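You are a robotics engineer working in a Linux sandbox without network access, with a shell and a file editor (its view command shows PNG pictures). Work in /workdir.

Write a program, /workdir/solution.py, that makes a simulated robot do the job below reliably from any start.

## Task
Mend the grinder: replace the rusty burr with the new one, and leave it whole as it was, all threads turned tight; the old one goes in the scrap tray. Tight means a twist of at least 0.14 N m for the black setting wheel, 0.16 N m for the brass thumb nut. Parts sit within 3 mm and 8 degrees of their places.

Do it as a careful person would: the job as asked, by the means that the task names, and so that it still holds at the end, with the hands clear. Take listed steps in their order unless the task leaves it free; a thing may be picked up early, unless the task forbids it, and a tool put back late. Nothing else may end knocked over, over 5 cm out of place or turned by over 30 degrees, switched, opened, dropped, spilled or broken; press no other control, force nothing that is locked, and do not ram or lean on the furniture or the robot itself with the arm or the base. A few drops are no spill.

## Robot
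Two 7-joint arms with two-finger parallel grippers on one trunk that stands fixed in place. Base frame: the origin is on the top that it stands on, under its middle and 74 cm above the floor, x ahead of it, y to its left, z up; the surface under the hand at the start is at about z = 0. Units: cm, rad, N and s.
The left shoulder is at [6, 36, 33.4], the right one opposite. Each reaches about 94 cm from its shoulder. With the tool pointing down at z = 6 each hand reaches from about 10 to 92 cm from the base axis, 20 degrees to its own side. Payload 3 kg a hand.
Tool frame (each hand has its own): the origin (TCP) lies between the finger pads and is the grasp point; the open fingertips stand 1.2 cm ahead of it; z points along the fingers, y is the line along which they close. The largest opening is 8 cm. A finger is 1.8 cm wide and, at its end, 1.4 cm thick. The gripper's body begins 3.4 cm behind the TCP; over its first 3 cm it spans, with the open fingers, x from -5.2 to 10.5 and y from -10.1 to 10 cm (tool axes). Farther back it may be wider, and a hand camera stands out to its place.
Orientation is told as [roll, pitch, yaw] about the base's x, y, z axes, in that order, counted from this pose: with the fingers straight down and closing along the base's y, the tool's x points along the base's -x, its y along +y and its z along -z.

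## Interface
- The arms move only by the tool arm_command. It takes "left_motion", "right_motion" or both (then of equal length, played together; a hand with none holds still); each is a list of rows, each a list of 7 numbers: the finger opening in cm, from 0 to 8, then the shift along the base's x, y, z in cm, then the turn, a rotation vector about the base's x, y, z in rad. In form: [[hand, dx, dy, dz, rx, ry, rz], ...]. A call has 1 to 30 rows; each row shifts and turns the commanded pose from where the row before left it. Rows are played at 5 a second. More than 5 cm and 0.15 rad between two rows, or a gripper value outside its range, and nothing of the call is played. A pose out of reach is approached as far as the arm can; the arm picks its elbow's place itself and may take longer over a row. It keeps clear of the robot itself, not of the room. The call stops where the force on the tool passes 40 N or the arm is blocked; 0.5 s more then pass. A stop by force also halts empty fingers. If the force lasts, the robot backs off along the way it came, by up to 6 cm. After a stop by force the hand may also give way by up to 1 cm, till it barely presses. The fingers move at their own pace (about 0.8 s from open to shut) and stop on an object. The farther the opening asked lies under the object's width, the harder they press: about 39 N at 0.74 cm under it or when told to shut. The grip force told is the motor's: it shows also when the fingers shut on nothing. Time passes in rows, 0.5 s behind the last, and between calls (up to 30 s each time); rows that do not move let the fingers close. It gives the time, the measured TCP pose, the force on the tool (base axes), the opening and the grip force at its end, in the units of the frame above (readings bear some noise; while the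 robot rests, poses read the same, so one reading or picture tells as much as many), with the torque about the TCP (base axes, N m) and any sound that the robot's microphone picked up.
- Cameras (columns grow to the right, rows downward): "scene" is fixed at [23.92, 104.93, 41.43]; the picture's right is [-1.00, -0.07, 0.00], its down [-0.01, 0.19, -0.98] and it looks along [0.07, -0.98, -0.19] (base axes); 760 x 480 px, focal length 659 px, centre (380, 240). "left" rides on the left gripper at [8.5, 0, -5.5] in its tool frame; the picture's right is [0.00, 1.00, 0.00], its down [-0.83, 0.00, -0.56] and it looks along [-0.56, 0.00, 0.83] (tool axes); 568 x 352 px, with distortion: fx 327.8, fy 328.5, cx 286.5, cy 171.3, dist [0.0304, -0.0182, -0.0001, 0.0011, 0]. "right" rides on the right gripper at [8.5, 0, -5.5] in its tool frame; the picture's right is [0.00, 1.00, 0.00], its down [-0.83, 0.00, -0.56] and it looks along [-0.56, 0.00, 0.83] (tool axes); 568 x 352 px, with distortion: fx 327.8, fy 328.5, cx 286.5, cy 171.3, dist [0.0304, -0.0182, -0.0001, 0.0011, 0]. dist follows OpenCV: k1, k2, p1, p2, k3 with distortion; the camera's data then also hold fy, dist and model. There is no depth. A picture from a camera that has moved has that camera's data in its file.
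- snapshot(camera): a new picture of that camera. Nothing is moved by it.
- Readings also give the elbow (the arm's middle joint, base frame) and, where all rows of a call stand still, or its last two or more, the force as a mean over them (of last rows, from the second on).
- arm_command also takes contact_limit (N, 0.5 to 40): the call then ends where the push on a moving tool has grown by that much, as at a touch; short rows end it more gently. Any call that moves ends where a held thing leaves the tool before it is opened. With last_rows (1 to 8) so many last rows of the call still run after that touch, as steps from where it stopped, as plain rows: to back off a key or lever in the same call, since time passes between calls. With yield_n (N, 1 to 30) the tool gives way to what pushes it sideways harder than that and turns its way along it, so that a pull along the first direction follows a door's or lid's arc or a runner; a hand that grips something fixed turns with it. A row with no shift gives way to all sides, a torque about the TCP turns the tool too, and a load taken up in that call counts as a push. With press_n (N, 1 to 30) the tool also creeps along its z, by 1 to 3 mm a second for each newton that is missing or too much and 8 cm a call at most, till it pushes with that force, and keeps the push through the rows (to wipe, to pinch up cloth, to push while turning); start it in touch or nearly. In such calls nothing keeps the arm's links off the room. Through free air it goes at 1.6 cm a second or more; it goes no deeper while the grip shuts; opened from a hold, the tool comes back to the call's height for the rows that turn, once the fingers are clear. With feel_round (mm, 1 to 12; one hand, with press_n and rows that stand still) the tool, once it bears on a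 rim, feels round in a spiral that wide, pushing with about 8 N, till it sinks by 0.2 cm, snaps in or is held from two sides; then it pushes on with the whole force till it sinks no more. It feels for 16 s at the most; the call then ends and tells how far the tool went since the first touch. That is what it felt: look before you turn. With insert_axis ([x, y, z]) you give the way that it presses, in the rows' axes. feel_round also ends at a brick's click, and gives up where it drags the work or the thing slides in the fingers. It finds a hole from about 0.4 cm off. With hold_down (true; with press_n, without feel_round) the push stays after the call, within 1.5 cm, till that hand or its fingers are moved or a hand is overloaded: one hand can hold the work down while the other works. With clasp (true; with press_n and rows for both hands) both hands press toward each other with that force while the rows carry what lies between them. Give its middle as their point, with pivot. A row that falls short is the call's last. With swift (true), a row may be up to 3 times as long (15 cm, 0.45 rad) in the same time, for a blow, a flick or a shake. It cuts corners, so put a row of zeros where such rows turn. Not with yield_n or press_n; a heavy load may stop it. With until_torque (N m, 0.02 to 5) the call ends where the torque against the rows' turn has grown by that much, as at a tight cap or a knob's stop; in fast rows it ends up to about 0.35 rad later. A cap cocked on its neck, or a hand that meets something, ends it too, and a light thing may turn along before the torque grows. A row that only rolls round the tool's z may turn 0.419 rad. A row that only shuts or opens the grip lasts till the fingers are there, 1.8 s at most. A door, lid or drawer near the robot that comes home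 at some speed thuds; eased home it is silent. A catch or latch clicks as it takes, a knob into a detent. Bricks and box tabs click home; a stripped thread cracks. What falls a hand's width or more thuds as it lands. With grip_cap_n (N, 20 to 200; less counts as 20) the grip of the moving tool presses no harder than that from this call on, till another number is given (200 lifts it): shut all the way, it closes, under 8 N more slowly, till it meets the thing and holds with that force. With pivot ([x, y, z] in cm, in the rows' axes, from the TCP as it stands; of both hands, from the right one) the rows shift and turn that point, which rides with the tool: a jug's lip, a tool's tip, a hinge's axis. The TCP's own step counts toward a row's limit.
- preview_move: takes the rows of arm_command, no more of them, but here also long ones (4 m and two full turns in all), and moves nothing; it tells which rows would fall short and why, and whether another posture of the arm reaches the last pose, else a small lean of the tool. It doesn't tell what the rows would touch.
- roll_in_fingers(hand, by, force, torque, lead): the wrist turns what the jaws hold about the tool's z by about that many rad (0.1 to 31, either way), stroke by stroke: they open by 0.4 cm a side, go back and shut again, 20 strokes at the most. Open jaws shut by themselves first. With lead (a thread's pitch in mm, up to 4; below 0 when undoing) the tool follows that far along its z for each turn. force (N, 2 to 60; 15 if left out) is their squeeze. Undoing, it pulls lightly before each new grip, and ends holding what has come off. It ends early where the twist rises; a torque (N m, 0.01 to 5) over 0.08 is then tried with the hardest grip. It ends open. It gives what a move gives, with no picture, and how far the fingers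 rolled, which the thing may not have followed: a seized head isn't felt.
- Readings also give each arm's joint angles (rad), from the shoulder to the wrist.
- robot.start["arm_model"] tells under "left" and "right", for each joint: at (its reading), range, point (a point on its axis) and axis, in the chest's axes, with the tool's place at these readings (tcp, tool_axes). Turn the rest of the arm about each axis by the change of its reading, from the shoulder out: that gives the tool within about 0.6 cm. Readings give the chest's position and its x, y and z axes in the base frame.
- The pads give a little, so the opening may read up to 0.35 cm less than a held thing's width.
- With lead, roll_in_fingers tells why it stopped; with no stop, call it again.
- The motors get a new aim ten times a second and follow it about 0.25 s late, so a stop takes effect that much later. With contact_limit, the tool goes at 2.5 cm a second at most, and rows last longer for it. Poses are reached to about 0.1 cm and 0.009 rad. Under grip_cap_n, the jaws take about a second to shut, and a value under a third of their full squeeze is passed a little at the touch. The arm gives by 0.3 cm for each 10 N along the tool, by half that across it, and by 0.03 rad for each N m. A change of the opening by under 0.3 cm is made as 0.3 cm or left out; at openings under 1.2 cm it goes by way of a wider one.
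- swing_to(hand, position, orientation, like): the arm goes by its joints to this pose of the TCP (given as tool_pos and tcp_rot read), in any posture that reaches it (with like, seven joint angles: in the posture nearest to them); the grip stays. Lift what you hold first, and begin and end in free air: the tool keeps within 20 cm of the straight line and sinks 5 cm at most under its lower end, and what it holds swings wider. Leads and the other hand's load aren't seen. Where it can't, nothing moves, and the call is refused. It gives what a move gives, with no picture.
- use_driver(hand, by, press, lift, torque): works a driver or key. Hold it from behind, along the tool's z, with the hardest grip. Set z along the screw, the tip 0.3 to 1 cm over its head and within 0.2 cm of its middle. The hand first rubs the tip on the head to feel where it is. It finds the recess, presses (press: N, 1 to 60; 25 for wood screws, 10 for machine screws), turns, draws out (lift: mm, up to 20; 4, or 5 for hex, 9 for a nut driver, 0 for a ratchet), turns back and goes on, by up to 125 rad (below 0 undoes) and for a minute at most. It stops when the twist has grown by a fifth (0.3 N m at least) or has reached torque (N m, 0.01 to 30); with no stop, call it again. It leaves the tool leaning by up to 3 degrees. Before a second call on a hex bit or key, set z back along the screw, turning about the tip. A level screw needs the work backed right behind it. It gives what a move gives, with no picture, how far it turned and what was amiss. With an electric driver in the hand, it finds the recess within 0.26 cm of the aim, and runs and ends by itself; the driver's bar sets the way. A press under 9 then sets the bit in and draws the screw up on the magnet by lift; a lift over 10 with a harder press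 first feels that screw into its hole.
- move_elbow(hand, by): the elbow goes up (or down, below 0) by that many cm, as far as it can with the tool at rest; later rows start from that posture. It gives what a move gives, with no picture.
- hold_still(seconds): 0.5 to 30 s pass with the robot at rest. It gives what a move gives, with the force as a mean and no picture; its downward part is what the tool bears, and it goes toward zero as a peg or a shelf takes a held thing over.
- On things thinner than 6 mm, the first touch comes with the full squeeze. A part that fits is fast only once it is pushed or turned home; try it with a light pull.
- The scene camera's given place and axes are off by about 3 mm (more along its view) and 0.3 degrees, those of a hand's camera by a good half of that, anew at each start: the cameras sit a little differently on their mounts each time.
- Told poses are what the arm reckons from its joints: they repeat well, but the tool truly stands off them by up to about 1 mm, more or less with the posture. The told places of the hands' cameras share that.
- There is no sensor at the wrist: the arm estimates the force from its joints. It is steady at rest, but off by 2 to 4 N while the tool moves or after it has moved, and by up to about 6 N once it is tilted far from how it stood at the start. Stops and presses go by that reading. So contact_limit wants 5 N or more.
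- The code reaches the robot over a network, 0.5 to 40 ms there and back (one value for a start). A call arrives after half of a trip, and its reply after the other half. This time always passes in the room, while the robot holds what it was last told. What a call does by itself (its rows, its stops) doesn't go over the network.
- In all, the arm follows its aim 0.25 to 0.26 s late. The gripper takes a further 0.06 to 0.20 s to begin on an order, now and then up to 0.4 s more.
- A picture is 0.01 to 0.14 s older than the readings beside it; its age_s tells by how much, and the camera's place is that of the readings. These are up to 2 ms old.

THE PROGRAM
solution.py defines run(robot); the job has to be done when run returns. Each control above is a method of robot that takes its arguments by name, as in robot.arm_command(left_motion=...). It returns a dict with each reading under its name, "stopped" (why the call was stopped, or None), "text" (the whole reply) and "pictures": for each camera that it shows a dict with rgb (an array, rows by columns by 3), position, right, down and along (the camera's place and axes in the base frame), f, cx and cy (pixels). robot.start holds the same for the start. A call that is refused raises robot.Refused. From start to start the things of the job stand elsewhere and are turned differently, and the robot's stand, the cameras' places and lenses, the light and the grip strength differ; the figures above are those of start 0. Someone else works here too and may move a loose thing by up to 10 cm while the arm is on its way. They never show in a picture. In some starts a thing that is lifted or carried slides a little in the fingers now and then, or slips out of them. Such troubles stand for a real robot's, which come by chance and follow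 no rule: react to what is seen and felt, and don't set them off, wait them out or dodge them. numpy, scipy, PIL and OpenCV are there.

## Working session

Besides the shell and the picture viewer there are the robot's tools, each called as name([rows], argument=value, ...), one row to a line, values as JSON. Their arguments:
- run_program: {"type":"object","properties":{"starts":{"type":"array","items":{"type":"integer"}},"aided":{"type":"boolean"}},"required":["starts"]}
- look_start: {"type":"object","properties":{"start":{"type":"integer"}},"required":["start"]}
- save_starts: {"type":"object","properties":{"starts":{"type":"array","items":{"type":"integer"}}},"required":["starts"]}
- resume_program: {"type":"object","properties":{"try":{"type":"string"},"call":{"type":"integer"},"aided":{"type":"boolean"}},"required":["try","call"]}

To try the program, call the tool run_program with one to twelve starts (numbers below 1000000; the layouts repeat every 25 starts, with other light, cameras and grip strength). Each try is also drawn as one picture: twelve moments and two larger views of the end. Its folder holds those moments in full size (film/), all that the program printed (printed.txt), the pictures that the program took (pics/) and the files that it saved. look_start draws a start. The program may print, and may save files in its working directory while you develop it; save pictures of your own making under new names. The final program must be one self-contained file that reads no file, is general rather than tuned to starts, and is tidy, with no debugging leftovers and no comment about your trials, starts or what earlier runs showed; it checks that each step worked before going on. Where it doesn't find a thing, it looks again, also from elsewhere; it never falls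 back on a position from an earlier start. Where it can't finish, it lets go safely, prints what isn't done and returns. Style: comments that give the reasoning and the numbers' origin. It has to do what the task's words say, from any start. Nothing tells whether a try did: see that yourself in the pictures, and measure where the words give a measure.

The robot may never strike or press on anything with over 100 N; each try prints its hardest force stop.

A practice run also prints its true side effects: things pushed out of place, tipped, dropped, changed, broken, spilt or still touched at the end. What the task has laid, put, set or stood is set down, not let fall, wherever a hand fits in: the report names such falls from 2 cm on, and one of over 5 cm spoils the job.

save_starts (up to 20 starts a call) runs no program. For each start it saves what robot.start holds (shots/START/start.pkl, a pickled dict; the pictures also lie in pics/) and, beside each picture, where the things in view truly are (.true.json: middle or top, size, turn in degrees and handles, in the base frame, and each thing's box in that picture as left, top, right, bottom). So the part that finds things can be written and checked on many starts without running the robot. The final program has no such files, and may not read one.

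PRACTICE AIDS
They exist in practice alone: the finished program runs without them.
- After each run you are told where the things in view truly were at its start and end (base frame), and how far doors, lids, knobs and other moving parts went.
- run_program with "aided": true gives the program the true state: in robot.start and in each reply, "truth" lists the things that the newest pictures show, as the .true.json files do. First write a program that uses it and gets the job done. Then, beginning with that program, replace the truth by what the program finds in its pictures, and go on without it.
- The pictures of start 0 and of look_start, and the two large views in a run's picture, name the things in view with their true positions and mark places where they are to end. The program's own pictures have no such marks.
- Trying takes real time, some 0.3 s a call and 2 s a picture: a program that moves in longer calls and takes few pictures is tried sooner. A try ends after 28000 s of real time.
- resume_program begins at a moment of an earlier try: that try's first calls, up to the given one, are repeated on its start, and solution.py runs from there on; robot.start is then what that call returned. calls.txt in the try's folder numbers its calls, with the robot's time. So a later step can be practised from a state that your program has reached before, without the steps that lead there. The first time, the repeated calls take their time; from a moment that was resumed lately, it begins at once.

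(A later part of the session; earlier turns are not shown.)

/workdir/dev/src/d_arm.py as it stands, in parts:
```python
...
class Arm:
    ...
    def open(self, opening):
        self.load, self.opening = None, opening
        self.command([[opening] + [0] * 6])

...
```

```bash
cd /workdir; cat dev/aid.py dev/mock.py dev/build.sh dev/survey_only.py; cat summary.txt | head -60; ls runs/020_start25 runs/020_start25/pics
```

```text
# ======================= practice only: truth in place of vision =======================
import pickle, time
NAMES = {'grinder': 'grinder body', 'scrap tray': 'scrap tray', 'board': 'spares board', 'thumb nut': 'brass thumb nut', 'crank': 'crank',
         'setting wheel': 'black setting wheel', 'hopper': 'brass hopper', 'rusty burr': 'rusty burr', 'new burr': 'new burr'}
TRUTH = {}
LOG = []
class Spy:
    def __init__(s, robot):
        s.r = robot; s.start = robot.start; s.Refused = robot.Refused; s.n = 0; s.job = None; s.tag = ''; s.t = 0
        s.note(robot.start)
    def note(s, r):
        for t in r.get('truth', []):
            TRUTH[t['name']] = dict(t, n=s.n)
    def __getattr__(s, name):
        f = getattr(s.r, name)
        def call(**kw):
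            r = f(**kw); s.n += 1; s.note(r); s.t = r.get('time_s', s.t)
            e = dict(n=s.n, call=name, tag=s.tag, kw=kw, reply={k: v for k, v in r.items() if k not in ('pictures', 'text')})
            if 'pictures' in r:
                e['cam'] = {c: {k: v for k, v in p.items() if k != 'rgb'} for c, p in r['pictures'].items()}
            j = s.job
            if j:
                e['arms'] = {a.side: dict(aim=a.aim, tcp=a.tcp, turn=a.turn, width=a.reading('width'), load=a.load and a.load.name, yaw=a.pose.yaw, lean=a.pose.lean) for a in j.arms}
                e['belief'] = {t.name: (t.place, t.turn, getattr(t, 'mounted', None)) for t in (j.grinder, j.tray, j.board, *j.parts)}
            LOG.append(e)
            if name == 'preview_move':
                for k in r:
                    if 'fall short' in k: print('   preview', s.n, s.tag, r[k][:150])
            if name == 'arm_command':
                for k in r:
                    if 'out of reach' in k or 'sound' in k or 'heard' in k: print('   call', s.n, s.tag, k, str(r[k])[:120])
                if r['stopped'] and 'as much as was asked' not in r['stopped']: print('   stop', s.n, s.tag, r['stopped'][:70])
            return r
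        return call

def true_pose(thing):
    t = TRUTH.get(NAMES[thing.name])
    if t is None: return None
    c = np.array(t['centre'], float); yaw = np.radians(t['yaw'])
    if thing.name == 'crank': c = c - 3.585 * heading(yaw)
    c[2] = t['foot_top_z'][0]
    if thing.name == 'crank' and t['tilt'] < 6: c[2] = t['centre'][2] - 2.0 + 3.585 * np.sin(np.radians(t['tilt'])) * (c[2] > 5)
    return c, yaw, t['tilt']

class Aided(Job):
    def look(self, arm):
        return self.robot.snapshot(camera=arm.side)
    def place_true(self, thing):
        c, yaw, tilt = true_pose(thing)
        thing.stand(c, yaw)
        if thing is self.grinder: self.restack()
        return tilt
    def read_survey(self, views):
        for t in (self.grinder, self.tray, self.board, self.new): self.place_true(t)
        free = np.ones(Table.SIZE, bool); c = self.table.cells
        lf = TRUTH['spice grinder leaflet']; a = np.radians(lf['yaw'])
        d = c - lf['centre'][:2]
        u, v = d @ [np.cos(a), np.sin(a)], d @ [-np.sin(a), np.cos(a)]
        free &= ~((np.abs(u) < 21) & (v > -9.65))
        b = np.radians(np.round((lf['yaw'] + 90) / 45) * 45 if lf['yaw'] > -120 else -45)
        s = c @ [np.cos(b), np.sin(b)]
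        free &= (s < (45 if b else 68)) & (s > (-8 if b else -9)) if b >= 0 else (s < 50)
        free[[0, -1]] = False; free[:, [0, -1]] = False
        self.table.set_free(free)
    def read_calibration(self, arm, views):
        self.place_true(self.grinder)
    def see(self, arm, thing):
        self.look(arm)
        c, yaw, tilt = true_pose(thing)
        if apart(c, thing.place) > 1.5 or tilt > 10: raise Lost(f'the {thing.name} is not where it was')
        self.place_true(thing)
    def see_load(self, arm, part):
        self.look(arm)
        part.follow(arm)
        c, yaw, tilt = true_pose(part)
        self.place_true(self.grinder)
        if np.linalg.norm(c - part.place) > 0.27 or tilt > 4:
            print('   slid', np.round(c - part.place, 2), tilt)
            raise Lost(f'the {part.name} has slid')
        part.stand(c, yaw); part.hold(arm)
    def search(self, part):
        arm = self.working
        for k, d in enumerate(([0, 0], [8, 0], [-8, 8], [-8, -8], [20, 0], [0, 20], [0, -20])):
            self.travel(arm, arm.make_pose([part.place[0] + d[0], part.place[1] + d[1], 26], arm.middle_yaw(part.place) + 0.7 * (-1) ** k, STRAIGHT_DOWN))
            self.look(arm)
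            if k and TRUTH[NAMES[part.name]]['n'] == self.robot.n: break
        self.place_true(self.grinder)
        if part.mounted: return
        old = part.place
        tilt = self.place_true(part)
        print('   found', part.name, 'was', np.round(old, 1), TRUTH[NAMES[part.name]])
        if apart(part.place, self.grinder.place) < 0.5 and tilt < 10 and abs(part.place[2] - part.seat) < 1: part.mounted = True; self.restack()
        elif tilt > 10 or part.place[2] > 1 or part.place[2] < -1:
            for k in range(3):
                if self.travel(arm, arm.make_pose([*part.place[:2], part.place[2] + 14], arm.middle_yaw(part.place) + 1.3 * (k - 1), 0.3)): self.look(arm)
            raise Stuck('fallen')

def run(robot):
    spy = Spy(robot); job = Aided(spy); spy.job = job
    t0 = time.process_time()
    try:
        for name, step in job.steps():
            spy.tag = name
            step()
            print(name, 'ok t=%.0f call %d' % (spy.t, spy.n), job.working.side[0])
        print('DONE cpu %.0f' % (time.process_time() - t0))
    except (Lost, Stuck, robot.Refused) as trouble:
        print('STOPPED', spy.tag, trouble)
        job.let_go()
    finally:
        pickle.dump(LOG, open('log.pkl', 'wb'))
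        pass
"""Kinematic stand-in for the robot, to exercise the planner: python3 mock.py start..."""
import sys, pickle, json, glob, importlib.util, numpy as np, time, os
from scipy.spatial.transform import Rotation as Rot
spec = importlib.util.spec_from_file_location('sol', '/workdir/solution.py'); S = importlib.util.module_from_spec(spec); sys.modules['sol']=S; spec.loader.exec_module(S)
os.chdir('/tmp')
EXTRA = {5: {'new burr': [28, 31, 1.9]}, 12: {'lf': [55, 5, -90]}, 17: {'lf': [57, 3, -90]}}
class Mock:
    class Refused(Exception): pass
    def __init__(s, n):
        s.start = pickle.load(open(f'/workdir/shots/{n}/start.pkl', 'rb')); s.T = {}
        for f in glob.glob(f'/workdir/shots/{n}/pics/*.true.json'):
            for t in json.load(open(f))['things']: s.T[t['name']] = t
        x = EXTRA.get(n, {})
        if 'new burr' in x: s.T['new burr'] = dict(name='new burr', centre=x['new burr'], yaw=0, tilt=0, foot_top_z=[0.6, 3.2])
        if 'lf' in x: s.T['spice grinder leaflet'] = dict(name='spice grinder leaflet', centre=x['lf'][:2] + [13], yaw=x['lf'][2])
        s.T.setdefault('spares board', dict(name='spares board', centre=s.T['new burr']['centre'], yaw=0, tilt=0, foot_top_z=[0, .9]))
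        if 'scrap tray' not in s.T: s.T['scrap tray'] = dict(name='scrap tray', centre=s.T['scrap']['top'], yaw=s.T['scrap']['yaw'], tilt=0, foot_top_z=[0, 2.2])
        g = s.T['grinder body']; s.g = np.array(g['centre'][:2]); s.P = {}
        for p in S.make_parts():
            if p.mounted: p.stand([*s.g, p.seat], np.radians(g['yaw']))
            else: p.stand([*s.T['new burr']['centre'][:2], 0.6], 0)
            p.ang = 0.0; s.P[p.name] = p
        s.A = {h: dict(p=np.array(s.start[h + '_tool_pos']), R=Rot.from_euler('xyz', s.start[h + '_tcp_rot']).as_matrix() @ S.TOOL_DOWN, w=8.0, held=None, M=0, F=0) for h in ('left', 'right')}
        s.t = 0
    def reply(s, stopped=None):
        r = dict(stopped=stopped, time_s=s.t)
        for h, a in s.A.items():
            r.update({h + '_tool_pos': list(a['p']), h + '_tcp_rot': list(Rot.from_matrix(a['R'] @ S.TOOL_DOWN).as_euler('xyz')), h + '_width': a['w'], h + '_moment': [0, 0, a['M']], h + '_ft_force': [0, 0, a['F']]})
        for p in s.P.values():
            c = p.place + (3.585 * S.heading(p.yaw) + [0, 0, 2] if p.name == 'crank' else 0)
            s.T[S.NAMES[p.name]] = dict(name=S.NAMES[p.name], centre=list(c), yaw=np.degrees(p.yaw), tilt=0, foot_top_z=[p.place[2], 0])
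        r['truth'] = list(s.T.values()); return r
    def snapshot(s, camera): return dict(truth=s.reply()['truth'])
    def preview_move(s, **kw): return {}
    def arm_command(s, **kw):
        h = 'left' if 'left_motion' in kw else 'right'; a = s.A[h]; rows = np.array(kw[h + '_motion']); assert len(rows) <= 30
        s.t += 0.5
        for r in rows:
            s.t += 0.2
            assert np.linalg.norm(r[1:4]) <= 5 and (np.linalg.norm(r[4:]) <= 0.15 or (abs(r[6]) <= .419 and not r[4:6].any())), r
            if r[0] > 0: s.t += 0.6 * (a['w'] != r[0]); a.update(w=r[0], held=None, M=0)
            elif not a['held']:
                s.t += 0.8; p = min(s.P.values(), key=lambda p: np.linalg.norm(p.place + p.grip * S.UP - a['p']))
                if np.linalg.norm(p.place + p.grip * S.UP - a['p']) < 1: a.update(w=p.width, held=p)
                else: a['w'] = 0
            dR = Rot.from_rotvec(r[4:]).as_matrix(); p = a['held']; old = a['p']
            a['p'] = a['p'] + r[1:4]; a['R'] = dR @ a['R']
            if p:
                p.place = a['p'] + dR @ (p.place - old); p.turn = dR @ p.turn
                on = S.apart(p.place, s.g) < 0.3
                if on and p.pitch and p.place[2] < p.seat + p.entry + 0.25:
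                    full = p.entry / p.pitch * S.TURN
                    p.ang = np.clip(p.ang + r[6], -1, full); a['M'] = 0.3 * max(0, -p.ang)
                    if p.ang < full: p.place[2] = p.seat + p.entry * p.ang / full
                floor = (p.seat + p.entry * (p.ang > 1) if on else 0.4 if S.apart(p.place, s.T['scrap tray']['centre']) < 5 else 0)
                if 'contact_limit' in kw and r[3] < 0 and p.place[2] < floor:
                    a['p'][2] += floor - p.place[2]; p.place[2] = floor
                    return s.reply('as much as was asked')
        return s.reply()
if __name__ == '__main__':
    import io, contextlib
    for n in map(int, sys.argv[1:]):
        S.TRUTH.clear(); S.LOG.clear(); m = Mock(n); buf = io.StringIO()
        with contextlib.redirect_stdout(buf): S.run(m)
        out = buf.getvalue().strip().split('\n')
        arms = ''.join(l.split()[-1] for l in out if ' ok t=' in l)
        parks = {}
        for e in S.LOG:
            for k, v in e.get('belief', {}).items():
                if v[0] is not None and abs(v[0][2]) < 0.01 and k not in ('grinder', 'scrap tray', 'board'): parks[k[:7]] = np.round(v[0][:2]).astype(int).tolist()
        zmax = {}
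        for e in S.LOG:
            for a in e.get('arms', {}).values():
                if a['load']: zmax[a['load'][:7]] = max(zmax.get(a['load'][:7], 0), int(a['tcp'][2]))
        print(n, 'g', m.g, arms, out[-1], 't', int(m.t), 'calls', len(S.LOG), parks, list(zmax.values()))
        for l in out[:-1]:
            if ' ok t=' not in l and 'twists' not in l: print('     ', l)
#!/bin/bash
# usage: build.sh [extra files]  -> /workdir/solution.py
cd /workdir/dev
cat src/[a-z]_*.py "$@" > ../solution.py && python3 -m py_compile ../solution.py && wc -l ../solution.py

_steps = Job.steps
def _short(self):
    yield next(_steps(self))
    def more():
        arm = self.mechanic
        self.reach_for(arm, self.nut, self.grasps(arm, self.nut, 0.0, None))
        print('range', np.round(self.turning_range(arm, self.nut), 2), np.round(self.stroke(arm, self.nut), 2))
        arm.shift(6 * UP)
    yield 'reach', more
Job.steps = _short
-- 0 L [42.92, 51.67, 37.66] R [47.89, 7.51, 41.16] cam [ 23.92 104.93  41.43] [ 0.0677 -0.9802 -0.1862] 659.4
    grinder body [27.8, 21.3, 8.3] [12.0, 12.0, 16.6] -150.0
    new burr [52.1, 23.2, 1.9] [3.3, 3.3, 2.6] -162.0
    brass hopper [27.8, 21.3, 10.0] [5.7, 5.7, 5.9] -150.0
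    crank [24.7, 19.5, 16.3] [9.3, 2.4, 4.0] -150.0
    black setting wheel [27.8, 21.3, 13.7] [3.1, 3.1, 1.3] -150.0
    brass thumb nut [27.8, 21.3, 16.4] [2.5, 2.5, 1.7] -150.0
    scrap [18.2, -8.4, 0.4] [10.4, 10.4] -134.0
    spice grinder leaflet [56.0, 0.4, 13.3] [42.0, 19.3, 26.5] -130.0
    coffee maker lid [78.6, -11.9, 39.9] None None
    capsule coffee maker [73.5, -16.9, 28.5] [12.4, 30.0, 23.0] 135.0
    coffee maker water tank [66.6, -23.9, 27.7] [9.6, 9.2, 17.0] 135.0
    spares board [51.2, 25.5, 0.5] [10.0, 10.0, 0.9] -144.0
-- 1 L [51.78, 6.6, 41.18] R [46.35, -45.34, 36.08] cam [-46.05  -1.81  39.01] [ 0.966  -0.1292 -0.2238] 532.9
    grinder body [27.5, -7.2, 8.3] [12.0, 12.0, 16.6] -39.0
    new burr [11.5, 5.5, 1.9] [3.3, 3.3, 2.6] -62.0
    brass hopper [27.5, -7.2, 10.0] [5.7, 5.7, 5.9] -39.0
    crank [30.4, -9.5, 16.3] [9.3, 2.4, 4.0] -39.0
    black setting wheel [27.5, -7.2, 13.7] [3.1, 3.1, 1.3] -39.0
    brass thumb nut [27.5, -7.2, 16.4] [2.5, 2.5, 1.7] -39.0
    scrap [53.4, -27.3, 0.4] [10.4, 10.4] -39.0
    coffee maker brew button [59.0, 27.2, 37.2] None None
    coffee maker water tank [66.3, 24.2, 27.7] [9.6, 9.2, 17.0] -135.0
    coffee maker lid [54.4, 36.2, 39.9] None None
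    capsule coffee maker [59.4, 31.1, 28.5] [12.4, 30.0, 23.0] -135.0
    spice grinder leaflet [51.6, 3.9, 13.3] [42.0, 19.3, 26.5] -42.0
    capsule coffee maker socket switch [81.7, 17.8, 30.9] None None
    capsule coffee maker plug [83.0, 20.2, 27.5] [4.7, 4.5, 2.2] -135.0
    capsule coffee maker cord [78.0, 20.0, 18.9] None None
    scrap tray [53.4, -27.3, 1.1] [11.0, 11.0, 2.2] -39.0
-- 2 L [52.01, -0.05, 37.32] R [40.76, -33.08, 38.46] cam [ 46.26 -90.56  53.14] [-0.1793  0.8923 -0.4144] 500.4
    grinder body [29.0, -6.2, 8.3] [12.0, 12.0, 16.6] -48.0
    new burr [14.1, 4.2, 1.9] [3.3, 3.3, 2.6] 8.0
    brass hopper [29.0, -6.2, 10.0] [5.7, 5.7, 5.9] -48.0
    crank [31.4, -8.9, 16.3] [9.3, 2.4, 4.0] -48.0
    black setting wheel [29.0, -6.2, 13.7] [3.1, 3.1, 1.3] -48.0
    brass thumb nut [29.0, -6.2, 16.4] [2.5, 2.5, 1.7] -48.0
    scrap [53.0, -26.3, 0.4] [10.4, 10.4] -16.0
    coffee maker brew button [59.0, 27.2, 37.2] None None
    spice grinder leaflet [54.1, 2.2, 13.3] [42.0, 19.3, 26.5] -50.0
    coffee maker water tank [66.3, 24.2, 27.7] [9.6, 9.2, 17.0] -135.0
    coffee maker power button [63.3, 31.5, 37.2] None None
    capsule coffee maker [59.4, 31.1, 28.5] [12.4, 30.0, 23.0] -135.0
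    coffee maker lid [54.4, 36.2, 39.9] None None
    capsule coffee maker cord [78.0, 20.0, 18.9] None None
    scrap tray [53.0, -26.3, 1.1] [11.0, 11.0, 2.2] -16.0
-- 3 L [56.33, 11.37, 37.52] R [48.84, -43.33, 42.73] cam [ 48.68 -91.42  45.8 ] [-0.2022  0.9238 -0.325 ] 518.9
    grinder body [25.0, -4.4, 8.3] [12.0, 12.0, 16.6] -97.0
    new burr [9.8, 8.4, 1.9] [3.3, 3.3, 2.6] -47.0
    brass hopper [25.0, -4.4, 10.0] [5.7, 5.7, 5.9] -97.0
    crank [24.5, -8.1, 16.3] [9.3, 2.4, 4.0] -97.0
    black setting wheel [25.0, -4.4, 13.7] [3.1, 3.1, 1.3] -97.0
    brass thumb nut [25.0, -4.4, 16.4] [2.5, 2.5, 1.7] -97.0
    scrap [52.8, -26.1, 0.4] [10.4, 10.4] -43.0
    coffee maker water tank [66.3, 24.2, 27.7] [9.6, 9.2, 17.0] -135.0
    coffee maker power button [63.3, 31.5, 37.2] None None
    capsule coffee maker [59.4, 31.1, 28.5] [12.4, 30.0, 23.0] -135.0
    coffee maker lid [54.3, 36.2, 39.9] None None
    capsule coffee maker cord [78.0, 20.0, 18.9] None None
    capsule coffee maker plug [83.0, 20.2, 27.5] [4.7, 4.5, 2.2] -135.0
runs/020_start25:
calls.txt
film
film.png
log.pkl
pics
printed.txt
solution.py

runs/020_start25/pics:
000_left.json
000_left.png
000_right.json
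000_right.png
000_scene.json
000_scene.png
006_left.json
006_left.png
008_left.json
008_left.png
009_right.json
009_right.png
011_right.json
011_right.png
```

```bash
cd /workdir; ls runs/020_start26/pics runs/020_start30/pics | grep png | tr '\n' ' '; python3 dev/mont.py v/m1.png 3 1 $(ls runs/020_start26/pics/0*_{left,right}.png | grep -v 000_ | sort | head -9); python3 dev/mont.py v/m2.png 3 1 $(ls runs/020_start30/pics/0*_{left,right}.png | grep -v 000_ | sort | head -9); cat dev/mont.py
```

```text
000_left.png 000_right.png 000_scene.png 006_left.png 008_left.png 009_right.png 011_right.png 024_left.png 028_left.png 033_left.png 037_left.png 040_left.png 046_left.png 049_left.png 000_left.png 000_right.png 000_scene.png 006_left.png 008_left.png 009_right.png 011_right.png 030_right.png 041_right.png 060_right.png 064_right.png import sys
from PIL import Image
def mont(files,out,cols=2,scale=1.0,crop=None):
    ims=[Image.open(f).convert('RGB') for f in files]
    if crop: ims=[i.crop(crop) for i in ims]
    ims=[i.resize((int(i.width*scale),int(i.height*scale)),Image.LANCZOS) for i in ims]
    w=max(i.width for i in ims);h=max(i.height for i in ims)
    rows=(len(ims)+cols-1)//cols
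    M=Image.new('RGB',(w*cols,h*rows))
    for k,i in enumerate(ims): M.paste(i,((k%cols)*w,(k//cols)*h))
    M.save(out)
if __name__=='__main__':
    out,cols,scale=sys.argv[1],int(sys.argv[2]),float(sys.argv[3])
    fs=sys.argv[4:]; crop=None
    if ',' in fs[0]: crop=tuple(map(int,fs[0].split(','))); fs=fs[1:]
    mont(fs,out,cols,scale,crop)
```

View /workdir/v/m1.png

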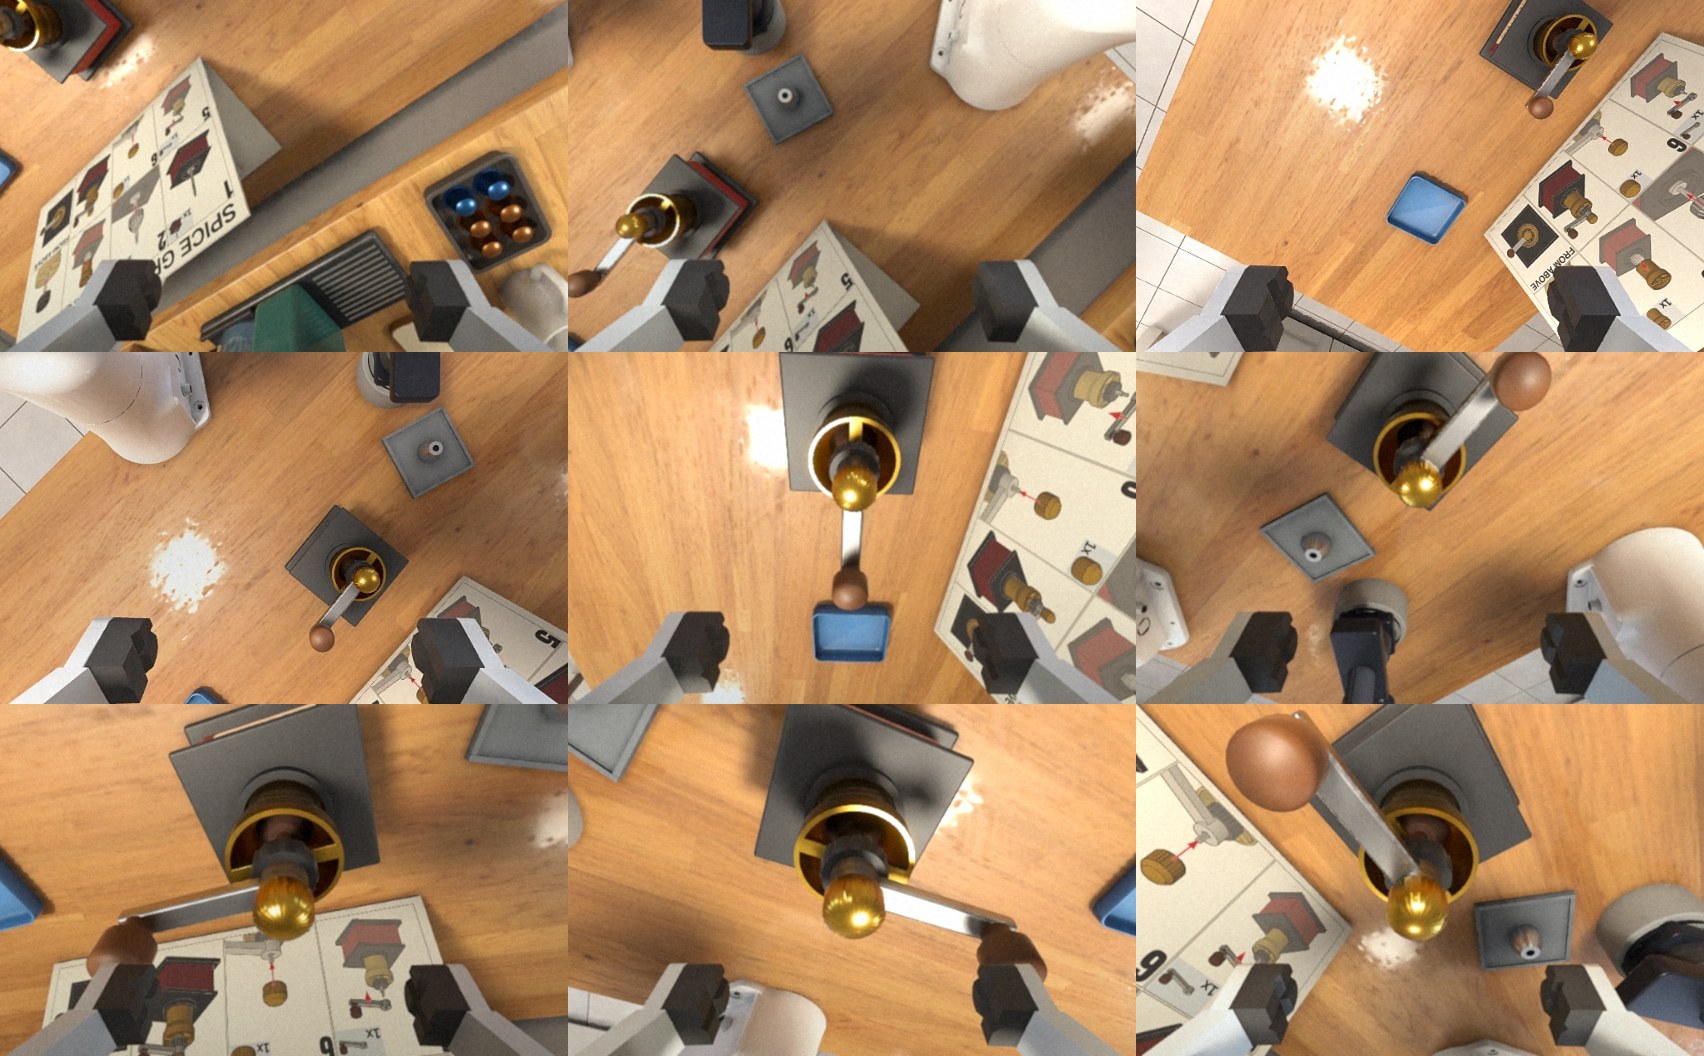

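View /workdir/v/m2.png

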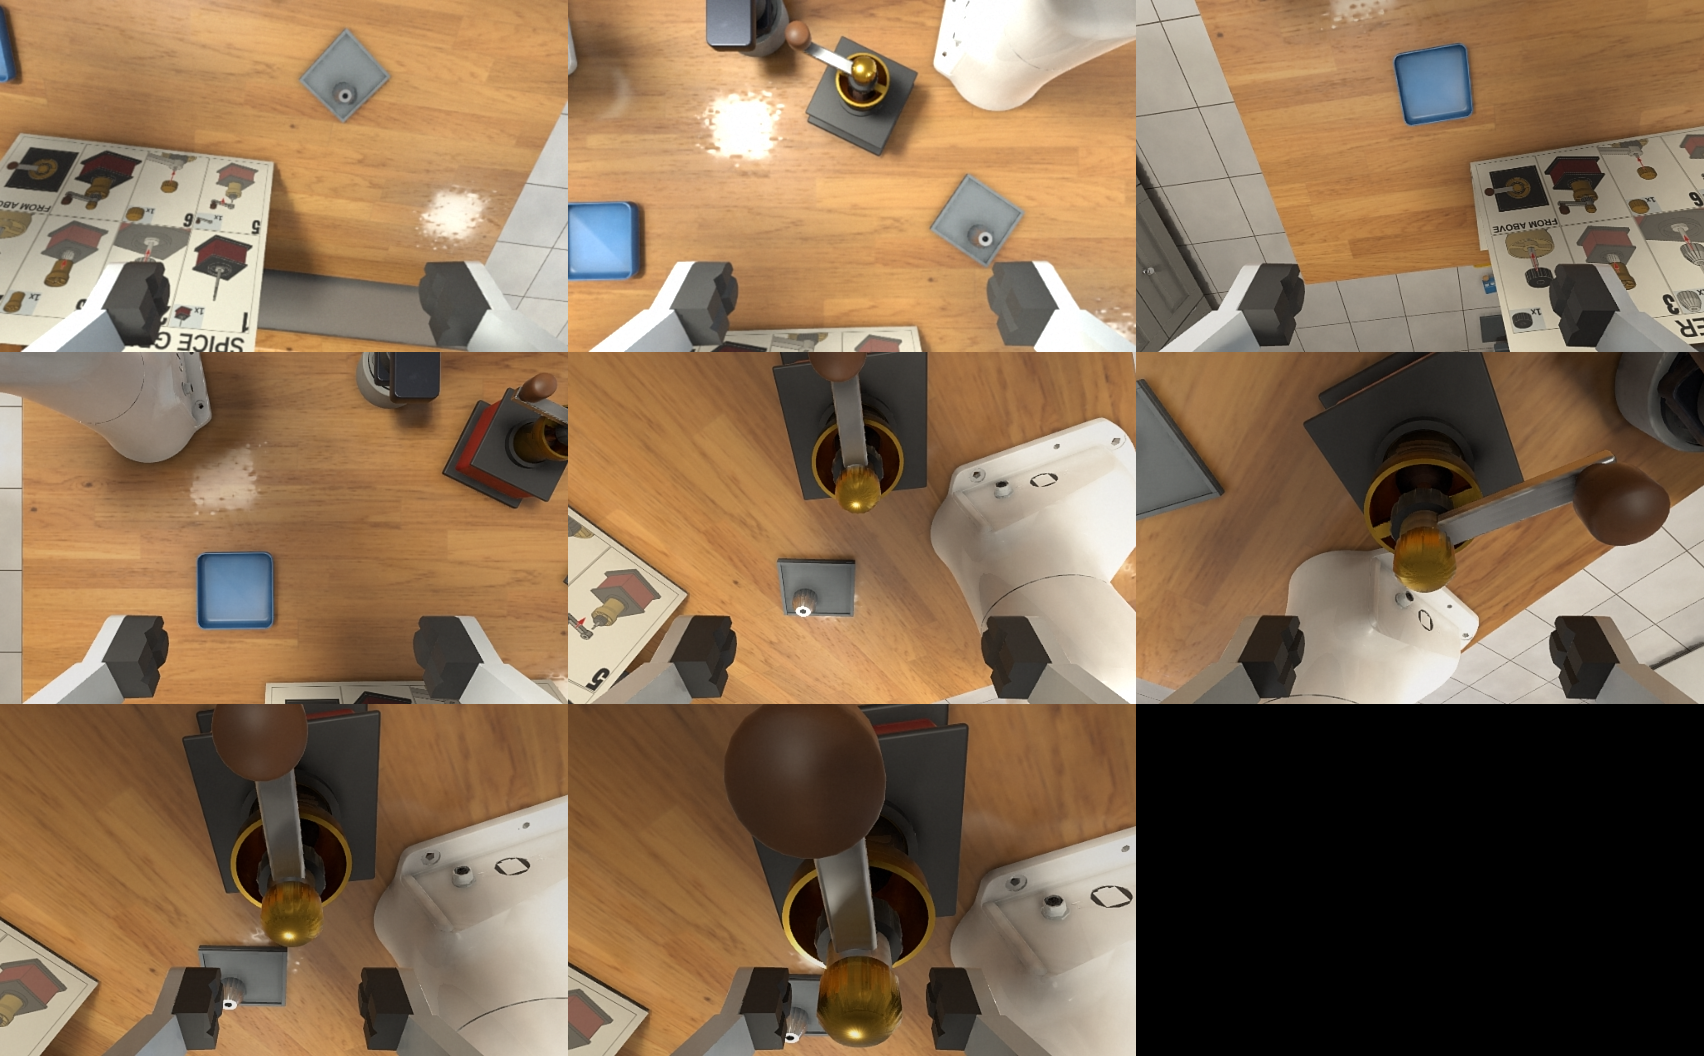

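```bash
cd /workdir; cat > /tmp/l.py <<'E'
import pickle,sys,numpy as np
np.set_printoptions(precision=2,suppress=True,linewidth=200)
for s in (30,38,44,35):
    L=pickle.load(open(f'/workdir/runs/020_start{s}/log.pkl','rb'))
    last=[e for e in L if e['call']=='arm_command'][-1]
    r=last['reply']
    print(s, 'g',last['belief']['grinder'][0])
    for h in ('left','right'):
        print('  ',h,np.array(r[h+'_tool_pos']),np.array(r[h+'_joint angles']),np.array(r[h+'_elbow']))
st=pickle.load(open('/workdir/shots/0/start.pkl','rb'))
for h in ('left','right'):
    m=st['arm_model'][h]
    for k in m: print(h,k,np.array(m[k]).round(2).tolist())
E
python3 /tmp/l.py; grep -c . runs/020_start44/printed.txt; head -30 runs/020_start44/printed.txt | cut -c1-220
```

```text
30 g [11.9 15.6  0. ]
   left [-10.49  76.71  48.02] [-0.9  -0.61 -0.79  2.07 -0.41  1.53  0.38] [-6.8  29.29 62.7 ]
   right [11.9  15.59 22.85] [ 1.03  0.06  0.43  2.29 -0.04  0.8   0.49] [  7.91 -26.2   64.49]
38 g [13.2 16.3  0. ]
   left [-10.41  76.79  47.99] [-0.87 -0.62 -0.81  2.07 -0.44  1.54  0.39] [-7.48 29.29 62.41]
   right [13.22 16.32 22.94] [ 1.05  0.08  0.38  2.26 -0.04  0.81  0.5 ] [  8.29 -25.69  64.3 ]
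44 g [20.4 20.7  0. ]
   left [-10.45  76.8   48.02] [-0.82 -0.65 -0.83  2.06 -0.47  1.56  0.42] [-8.49 29.42 61.91]
   right [20.41 20.76 20.93] [ 1.12  0.27  0.21  2.06 -0.07  0.82  1.77] [ 11.5 -20.8  61.8]
35 g [22.4 20.1  0. ]
   left [-10.55  76.76  48.  ] [-1.02 -0.54 -0.72  2.07 -0.35  1.5   0.31] [-4.41 29.38 63.71]
   right [22.38 20.1  22.94] [ 1.05  0.23  0.25  2.05 -0.08  0.86  1.77] [ 11.81 -21.91  62.29]
left at [-0.4, -0.48, 0.0, 2.44, 0.0, 1.18, -0.4]
left range [[-2.86, 2.86], [-1.73, 1.73], [-2.86, 2.86], [0.1, 3.04], [-2.86, 2.86], [-0.58, 3.12], [-3.65, 2.08]]
left point [[6.0, 36.0, 0.0], [6.0, 36.0, 0.0], [-7.49, 30.25, 27.99], [-0.76, 33.1, 31.82], [34.84, 48.21, 24.97], [34.84, 48.21, 24.97], [42.93, 51.65, 14.26]]
left axis [[0.0, 0.0, -1.0], [-0.39, 0.92, 0.0], [0.43, 0.18, -0.89], [-0.39, 0.92, 0.0], [-0.85, -0.36, 0.38], [-0.39, 0.92, 0.0], [0.0, -0.0, 1.0]]
46
   preview 18 find the things row 14, 15 (row 14: the arm would meet the other arm; short by 2.4 cm and 0.0 rad; no clear posture reaches the last pose from here; it does with the 
   preview 19 find the things row 18, 19 (row 18: the arm would meet the other arm; short by 2.4 cm and 0.0 rad; no clear posture reaches the last pose from here; it does with the 
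   preview 20 find the things row 18, 19 (row 18: the arm would meet the other arm; short by 2.4 cm and 0.0 rad; no clear posture reaches the last pose from here; it does with the 
   preview 21 find the things row 14, 15 (row 14: the arm would meet the other arm; short by 2.4 cm and 0.0 rad; no clear posture reaches the last pose from here; it does with the 
   preview 22 find the things row 15, 16 (row 15: the arm would meet the other arm; short by 2.5 cm and 0.0 rad; no clear posture reaches the last pose from here; it does with the 
   preview 23 find the things row 18, 19 (row 18: the arm would meet the other arm; short by 2.5 cm and 0.0 rad; no clear posture reaches the last pose from here; it does with the 
   preview 24 find the things row 13, 14, 15, 16 (row 13: the arm would meet the other arm; short by 1.4 cm and 0.0 rad; no clear posture reaches the last pose from here)
   preview 25 find the things row 18, 19, 20, 21 (row 18: the arm would meet the other arm; short by 1.4 cm and 0.0 rad; no clear posture reaches the last pose from here)
   preview 26 find the things row 18, 19, 20, 21 (row 18: the arm would meet the other arm; short by 1.4 cm and 0.0 rad; no clear posture reaches the last pose from here)
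   preview 27 find the things row 20, 21, 22, 23 (row 20: the arm would meet the other arm; short by 1.4 cm and 0.0 rad; no clear posture reaches the last pose from here)
   preview 28 find the things row 14, 15, 16, 17 (row 14: the arm would meet the other arm; short by 1.5 cm and 0.0 rad; no clear posture reaches the last pose from here)
   preview 29 find the things row 19, 20, 21, 22 (row 19: the arm would meet the other arm; short by 1.5 cm and 0.0 rad; no clear posture reaches the last pose from here)
   preview 30 find the things row 19, 20 (row 19: the arm would meet the other arm; short by 6.7 cm and 0.0 rad; no clear posture reaches the last pose from here; it does with the 
   preview 31 find the things row 23, 24 (row 23: the arm would meet the other arm; short by 6.8 cm and 0.0 rad; no clear posture reaches the last pose from here; it does with the 
   preview 32 find the things row 23, 24 (row 23: the arm would meet the other arm; short by 6.8 cm and 0.0 rad; no clear posture reaches the last pose from here; it does with the 
   preview 33 find the things row 19, 20 (row 19: the arm would meet the other arm; short by 6.7 cm and 0.0 rad; no clear posture reaches the last pose from here; it does with the 
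   preview 34 find the things row 20, 21 (row 20: the arm would meet the other arm; short by 7.0 cm and 0.0 rad; no clear posture reaches the last pose from here; it does with the 
   preview 35 find the things row 23, 24 (row 23: the arm would meet the other arm; short by 7.0 cm and 0.0 rad; no clear posture reaches the last pose from here; it does with the 
   preview 40 find the things row 6, 7, 8, 9, 10, 11, 12, 13, 14, 15, 16, 17, 18, 19 (row 6: the arm would meet the other arm; short by 0.0 cm and 0.052 rad; another posture of the
   preview 41 find the things row 7, 8, 9, 10, 11, 12, 13, 14, 15, 16, 17, 18, 19, 20 (row 7: the arm would meet the other arm; short by 0.0 cm and 0.052 rad; another posture of th
   preview 42 find the things row 6, 7, 8, 9, 10, 11, 12, 13, 14, 15, 16, 17, 18, 19 (row 6: the arm would meet the other arm; short by 0.0 cm and 0.052 rad; another posture of the
find the things ok t=30 call 46 r
   preview 58 reach row 4, 5, 6, 7, 8, 9, 10, 11, 12, 13, 14, 15, 16, 17, 18 (row 4: the arm would meet the other arm; short by 0.0 cm and 0.14 rad; no clear posture reac
   preview 59 reach row 5, 6, 7, 8, 9, 10, 11, 12, 13, 14, 15, 16, 17, 18 (row 5: the arm would meet the other arm; short by 0.0 cm and 0.262 rad; no clear posture reache
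   preview 60 reach row 5, 6, 7, 8, 9, 10, 11, 12, 13, 14, 15, 16, 17 (row 5: the arm would meet the other arm; short by 0.0 cm and 0.279 rad; no clear posture reaches th
   preview 61 reach row 4, 5, 6, 7, 8, 9, 10, 11, 12, 13, 14, 15, 16 (row 4: the arm would meet the other arm; short by 0.0 cm and 0.122 rad; no clear posture reaches the
   preview 62 reach row 4, 5, 6, 7, 8, 9, 10, 11, 12, 13, 14, 15 (row 4: the arm would meet the other arm; short by 0.0 cm and 0.14 rad; no clear posture reaches the last
   preview 63 reach row 8, 9, 10, 11, 12, 13, 14, 15, 16, 17, 18, 19, 20, 21, 22, 23, 24, 25, 26, 27, 28, 29 (row 8: the arm would meet the other arm; short by 0.0 cm and
   preview 64 reach row 8, 9, 10, 11, 12, 13, 14, 15, 16, 17, 18, 19, 20, 21, 22, 23, 24, 25, 26, 27, 28 (row 8: the arm would meet the other arm; short by 0.0 cm and 0.1
   preview 65 reach row 8, 9, 10, 11, 12, 13, 14, 15, 16, 17, 18, 19, 20, 21, 22, 23, 24, 25, 26 (row 8: the arm would meet the other arm; short by 0.0 cm and 0.122 rad; Traceback (most recent call last):
  File "/tmp/l.py", line 13, in <module>
    for k in m: print(h,k,np.array(m[k]).round(2).tolist())
                          ~~~~~~~~~~~~~~~~~~~~^^^
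numpy._core._exceptions._UFuncOutputCastingError: Cannot cast ufunc 'multiply' output from dtype('float64') to dtype('bool') with casting rule 'same_kind'
```

```bash
cd /workdir; ls runs/020_start44/film; python3 dev/mont.py v/m1.png 2 1 $(ls runs/020_start44/film/* | tail -4)
```

```text
00_0s.png
01_6s.png
02_6s.png
03_12s.png
04_17s.png
05_17s.png
06_22s.png
07_22s.png
08_30s.png
09_35s.png
10_35s.png
11_39s.png
```

View /workdir/v/m1.png

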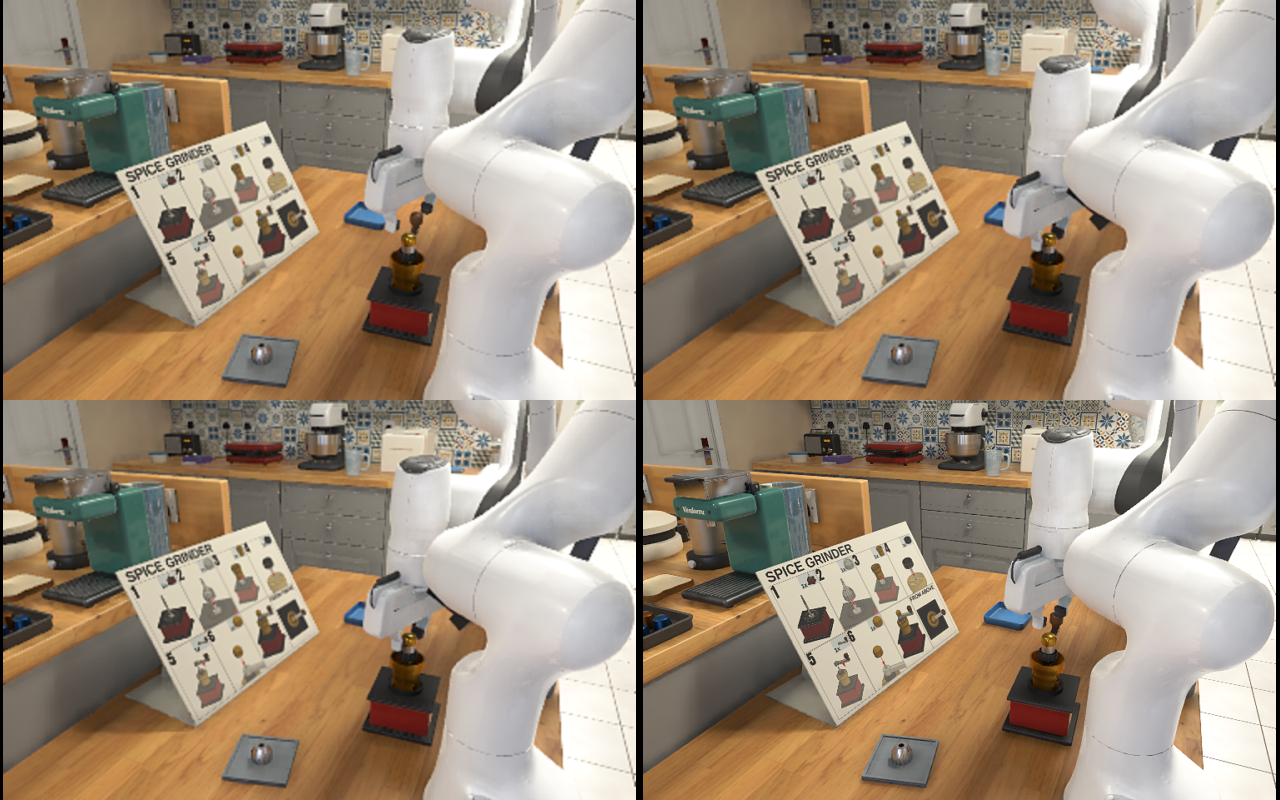

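```bash
cd /workdir; for r in 007 008 009 010 011 012 014 015; do echo $r $(ls runs/${r}_start0/pics | grep png | grep -v '^000' | tr '\n' ' '); done; ls runs/013_start1/pics | grep png | tr '\n' ' '; python3 - <<'E'
import pickle
L=pickle.load(open('/workdir/runs/020_start26/log.pkl','rb'))
e=[e for e in L if e['call']=='snapshot'][-1]
for t in e['reply']['truth']: print(t)
print(e['cam'])
E
```

```text
007 059_left.png 060_right.png 066_right.png 070_right.png 072_left.png 075_right.png 079_right.png 080_left.png 083_left.png 084_right.png 090_right.png 094_right.png 096_left.png 099_right.png 104_left.png 109_left.png 114_left.png
008 123_left.png 130_left.png 137_left.png 142_left.png 144_right.png 153_right.png 158_right.png 159_left.png 162_right.png 163_left.png 165_right.png 166_left.png 174_right.png 177_left.png 182_right.png
009 184_right.png 187_right.png 188_left.png 191_right.png 192_left.png 194_right.png 196_right.png 198_right.png 200_right.png 201_left.png 206_right.png 209_right.png
010 217_right.png 219_right.png 222_right.png 224_right.png 227_right.png 230_right.png 235_right.png 240_right.png 244_right.png 247_right.png
011 243_right.png 245_right.png 256_right.png 258_right.png 260_right.png 265_right.png 269_right.png 274_right.png 278_right.png 282_right.png
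012 238_right.png 240_right.png 245_right.png 247_right.png 252_right.png 254_right.png 262_right.png 284_right.png 286_right.png 288_right.png 290_right.png 293_right.png 295_right.png 297_right.png 299_right.png 301_right.png 303_right.png 305_right.png 307_right.png 309_right.png
014 085_right.png 123_right.png 129_right.png 134_right.png
015 004_right.png 006_right.png
000_left.png 000_right.png 000_scene.png 006_right.png 017_right.png 035_right.png 053_right.png {'name': 'grinder body', 'centre': [27.5, -7.2, 8.3], 'size': [12.0, 12.0, 16.6], 'yaw': -39.0, 'tilt': 0, 'foot_top_z': [0.0, 16.6]}
{'name': 'new burr', 'centre': [11.5, 5.5, 1.9], 'size': [3.3, 3.3, 2.6], 'yaw': -62.0, 'tilt': 0, 'foot_top_z': [0.6, 3.2]}
{'name': 'brass hopper', 'centre': [27.5, -7.2, 10.0], 'size': [5.7, 5.7, 5.9], 'yaw': -39.0, 'tilt': 0, 'foot_top_z': [7.1, 13.0]}
{'name': 'crank', 'centre': [30.4, -9.5, 16.3], 'size': [9.3, 2.4, 4.0], 'yaw': -39.0, 'tilt': 0, 'foot_top_z': [14.3, 18.3]}
{'name': 'black setting wheel', 'centre': [27.5, -7.2, 13.7], 'size': [3.1, 3.1, 1.3], 'yaw': -39.0, 'tilt': 0, 'foot_top_z': [13.0, 14.3]}
{'name': 'brass thumb nut', 'centre': [27.5, -7.2, 16.4], 'size': [2.5, 2.5, 1.7], 'yaw': -39.0, 'tilt': 0, 'foot_top_z': [15.6, 17.3]}
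{'name': 'rusty burr', 'centre': [27.5, -7.2, 9.0], 'size': [3.3, 3.3, 2.6], 'yaw': -39.0, 'tilt': 0, 'foot_top_z': [7.7, 10.3]}
{'name': 'scrap', 'top': [53.4, -27.3, 0.4], 'size': [10.4, 10.4], 'yaw': -39.0}
{'name': 'spares board', 'centre': [11.5, 5.5, 0.5], 'size': [10.0, 10.0, 0.9], 'yaw': -62.0, 'tilt': 0, 'foot_top_z': [0.0, 0.9]}
{'name': 'spice grinder leaflet', 'centre': [51.6, 3.9, 13.3], 'size': [42.0, 19.3, 26.5], 'yaw': -42.0, 'tilt': 0, 'foot_top_z': [0.0, 26.5]}
{'name': 'scrap tray', 'centre': [53.4, -27.3, 1.1], 'size': [11.0, 11.0, 2.2], 'yaw': -39.0, 'tilt': 0, 'foot_top_z': [0.0, 2.2]}
{'left': {'position': array([ 30.16, -15.31,  22.28]), 'right': array([-0.9504, -0.3109, -0.0014]), 'down': array([-0.2574,  0.7841,  0.5647]), 'along': array([-0.1745,  0.5372, -0.8253]), 'f': 327.8, 'cx': 286.5, 'cy': 171.3, 'fy': 328.5, 'dist': array([ 0.0304, -0.0182, -0.0001,  0.0011,  0.    ]), 'model': 'radial', 'age_s': 0.026}}
```

```bash
cd /workdir; P=runs; python3 dev/mont.py v/m1.png 3 1 $P/007_start0/pics/{070_right,084_right,099_right}.png $P/008_start0/pics/{144_right,153_right,174_right}.png $P/009_start0/pics/{187_right,196_right,206_right}.png  $P/010_start0/pics/{217_right,227_right,240_right}.png; python3 dev/mont.py v/m2.png 3 1 $P/011_start0/pics/{243,256,265,274,278,282}_right.png $P/012_start0/pics/{238,245,254,284,295,305}_right.png
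```

```text
(no output)
```

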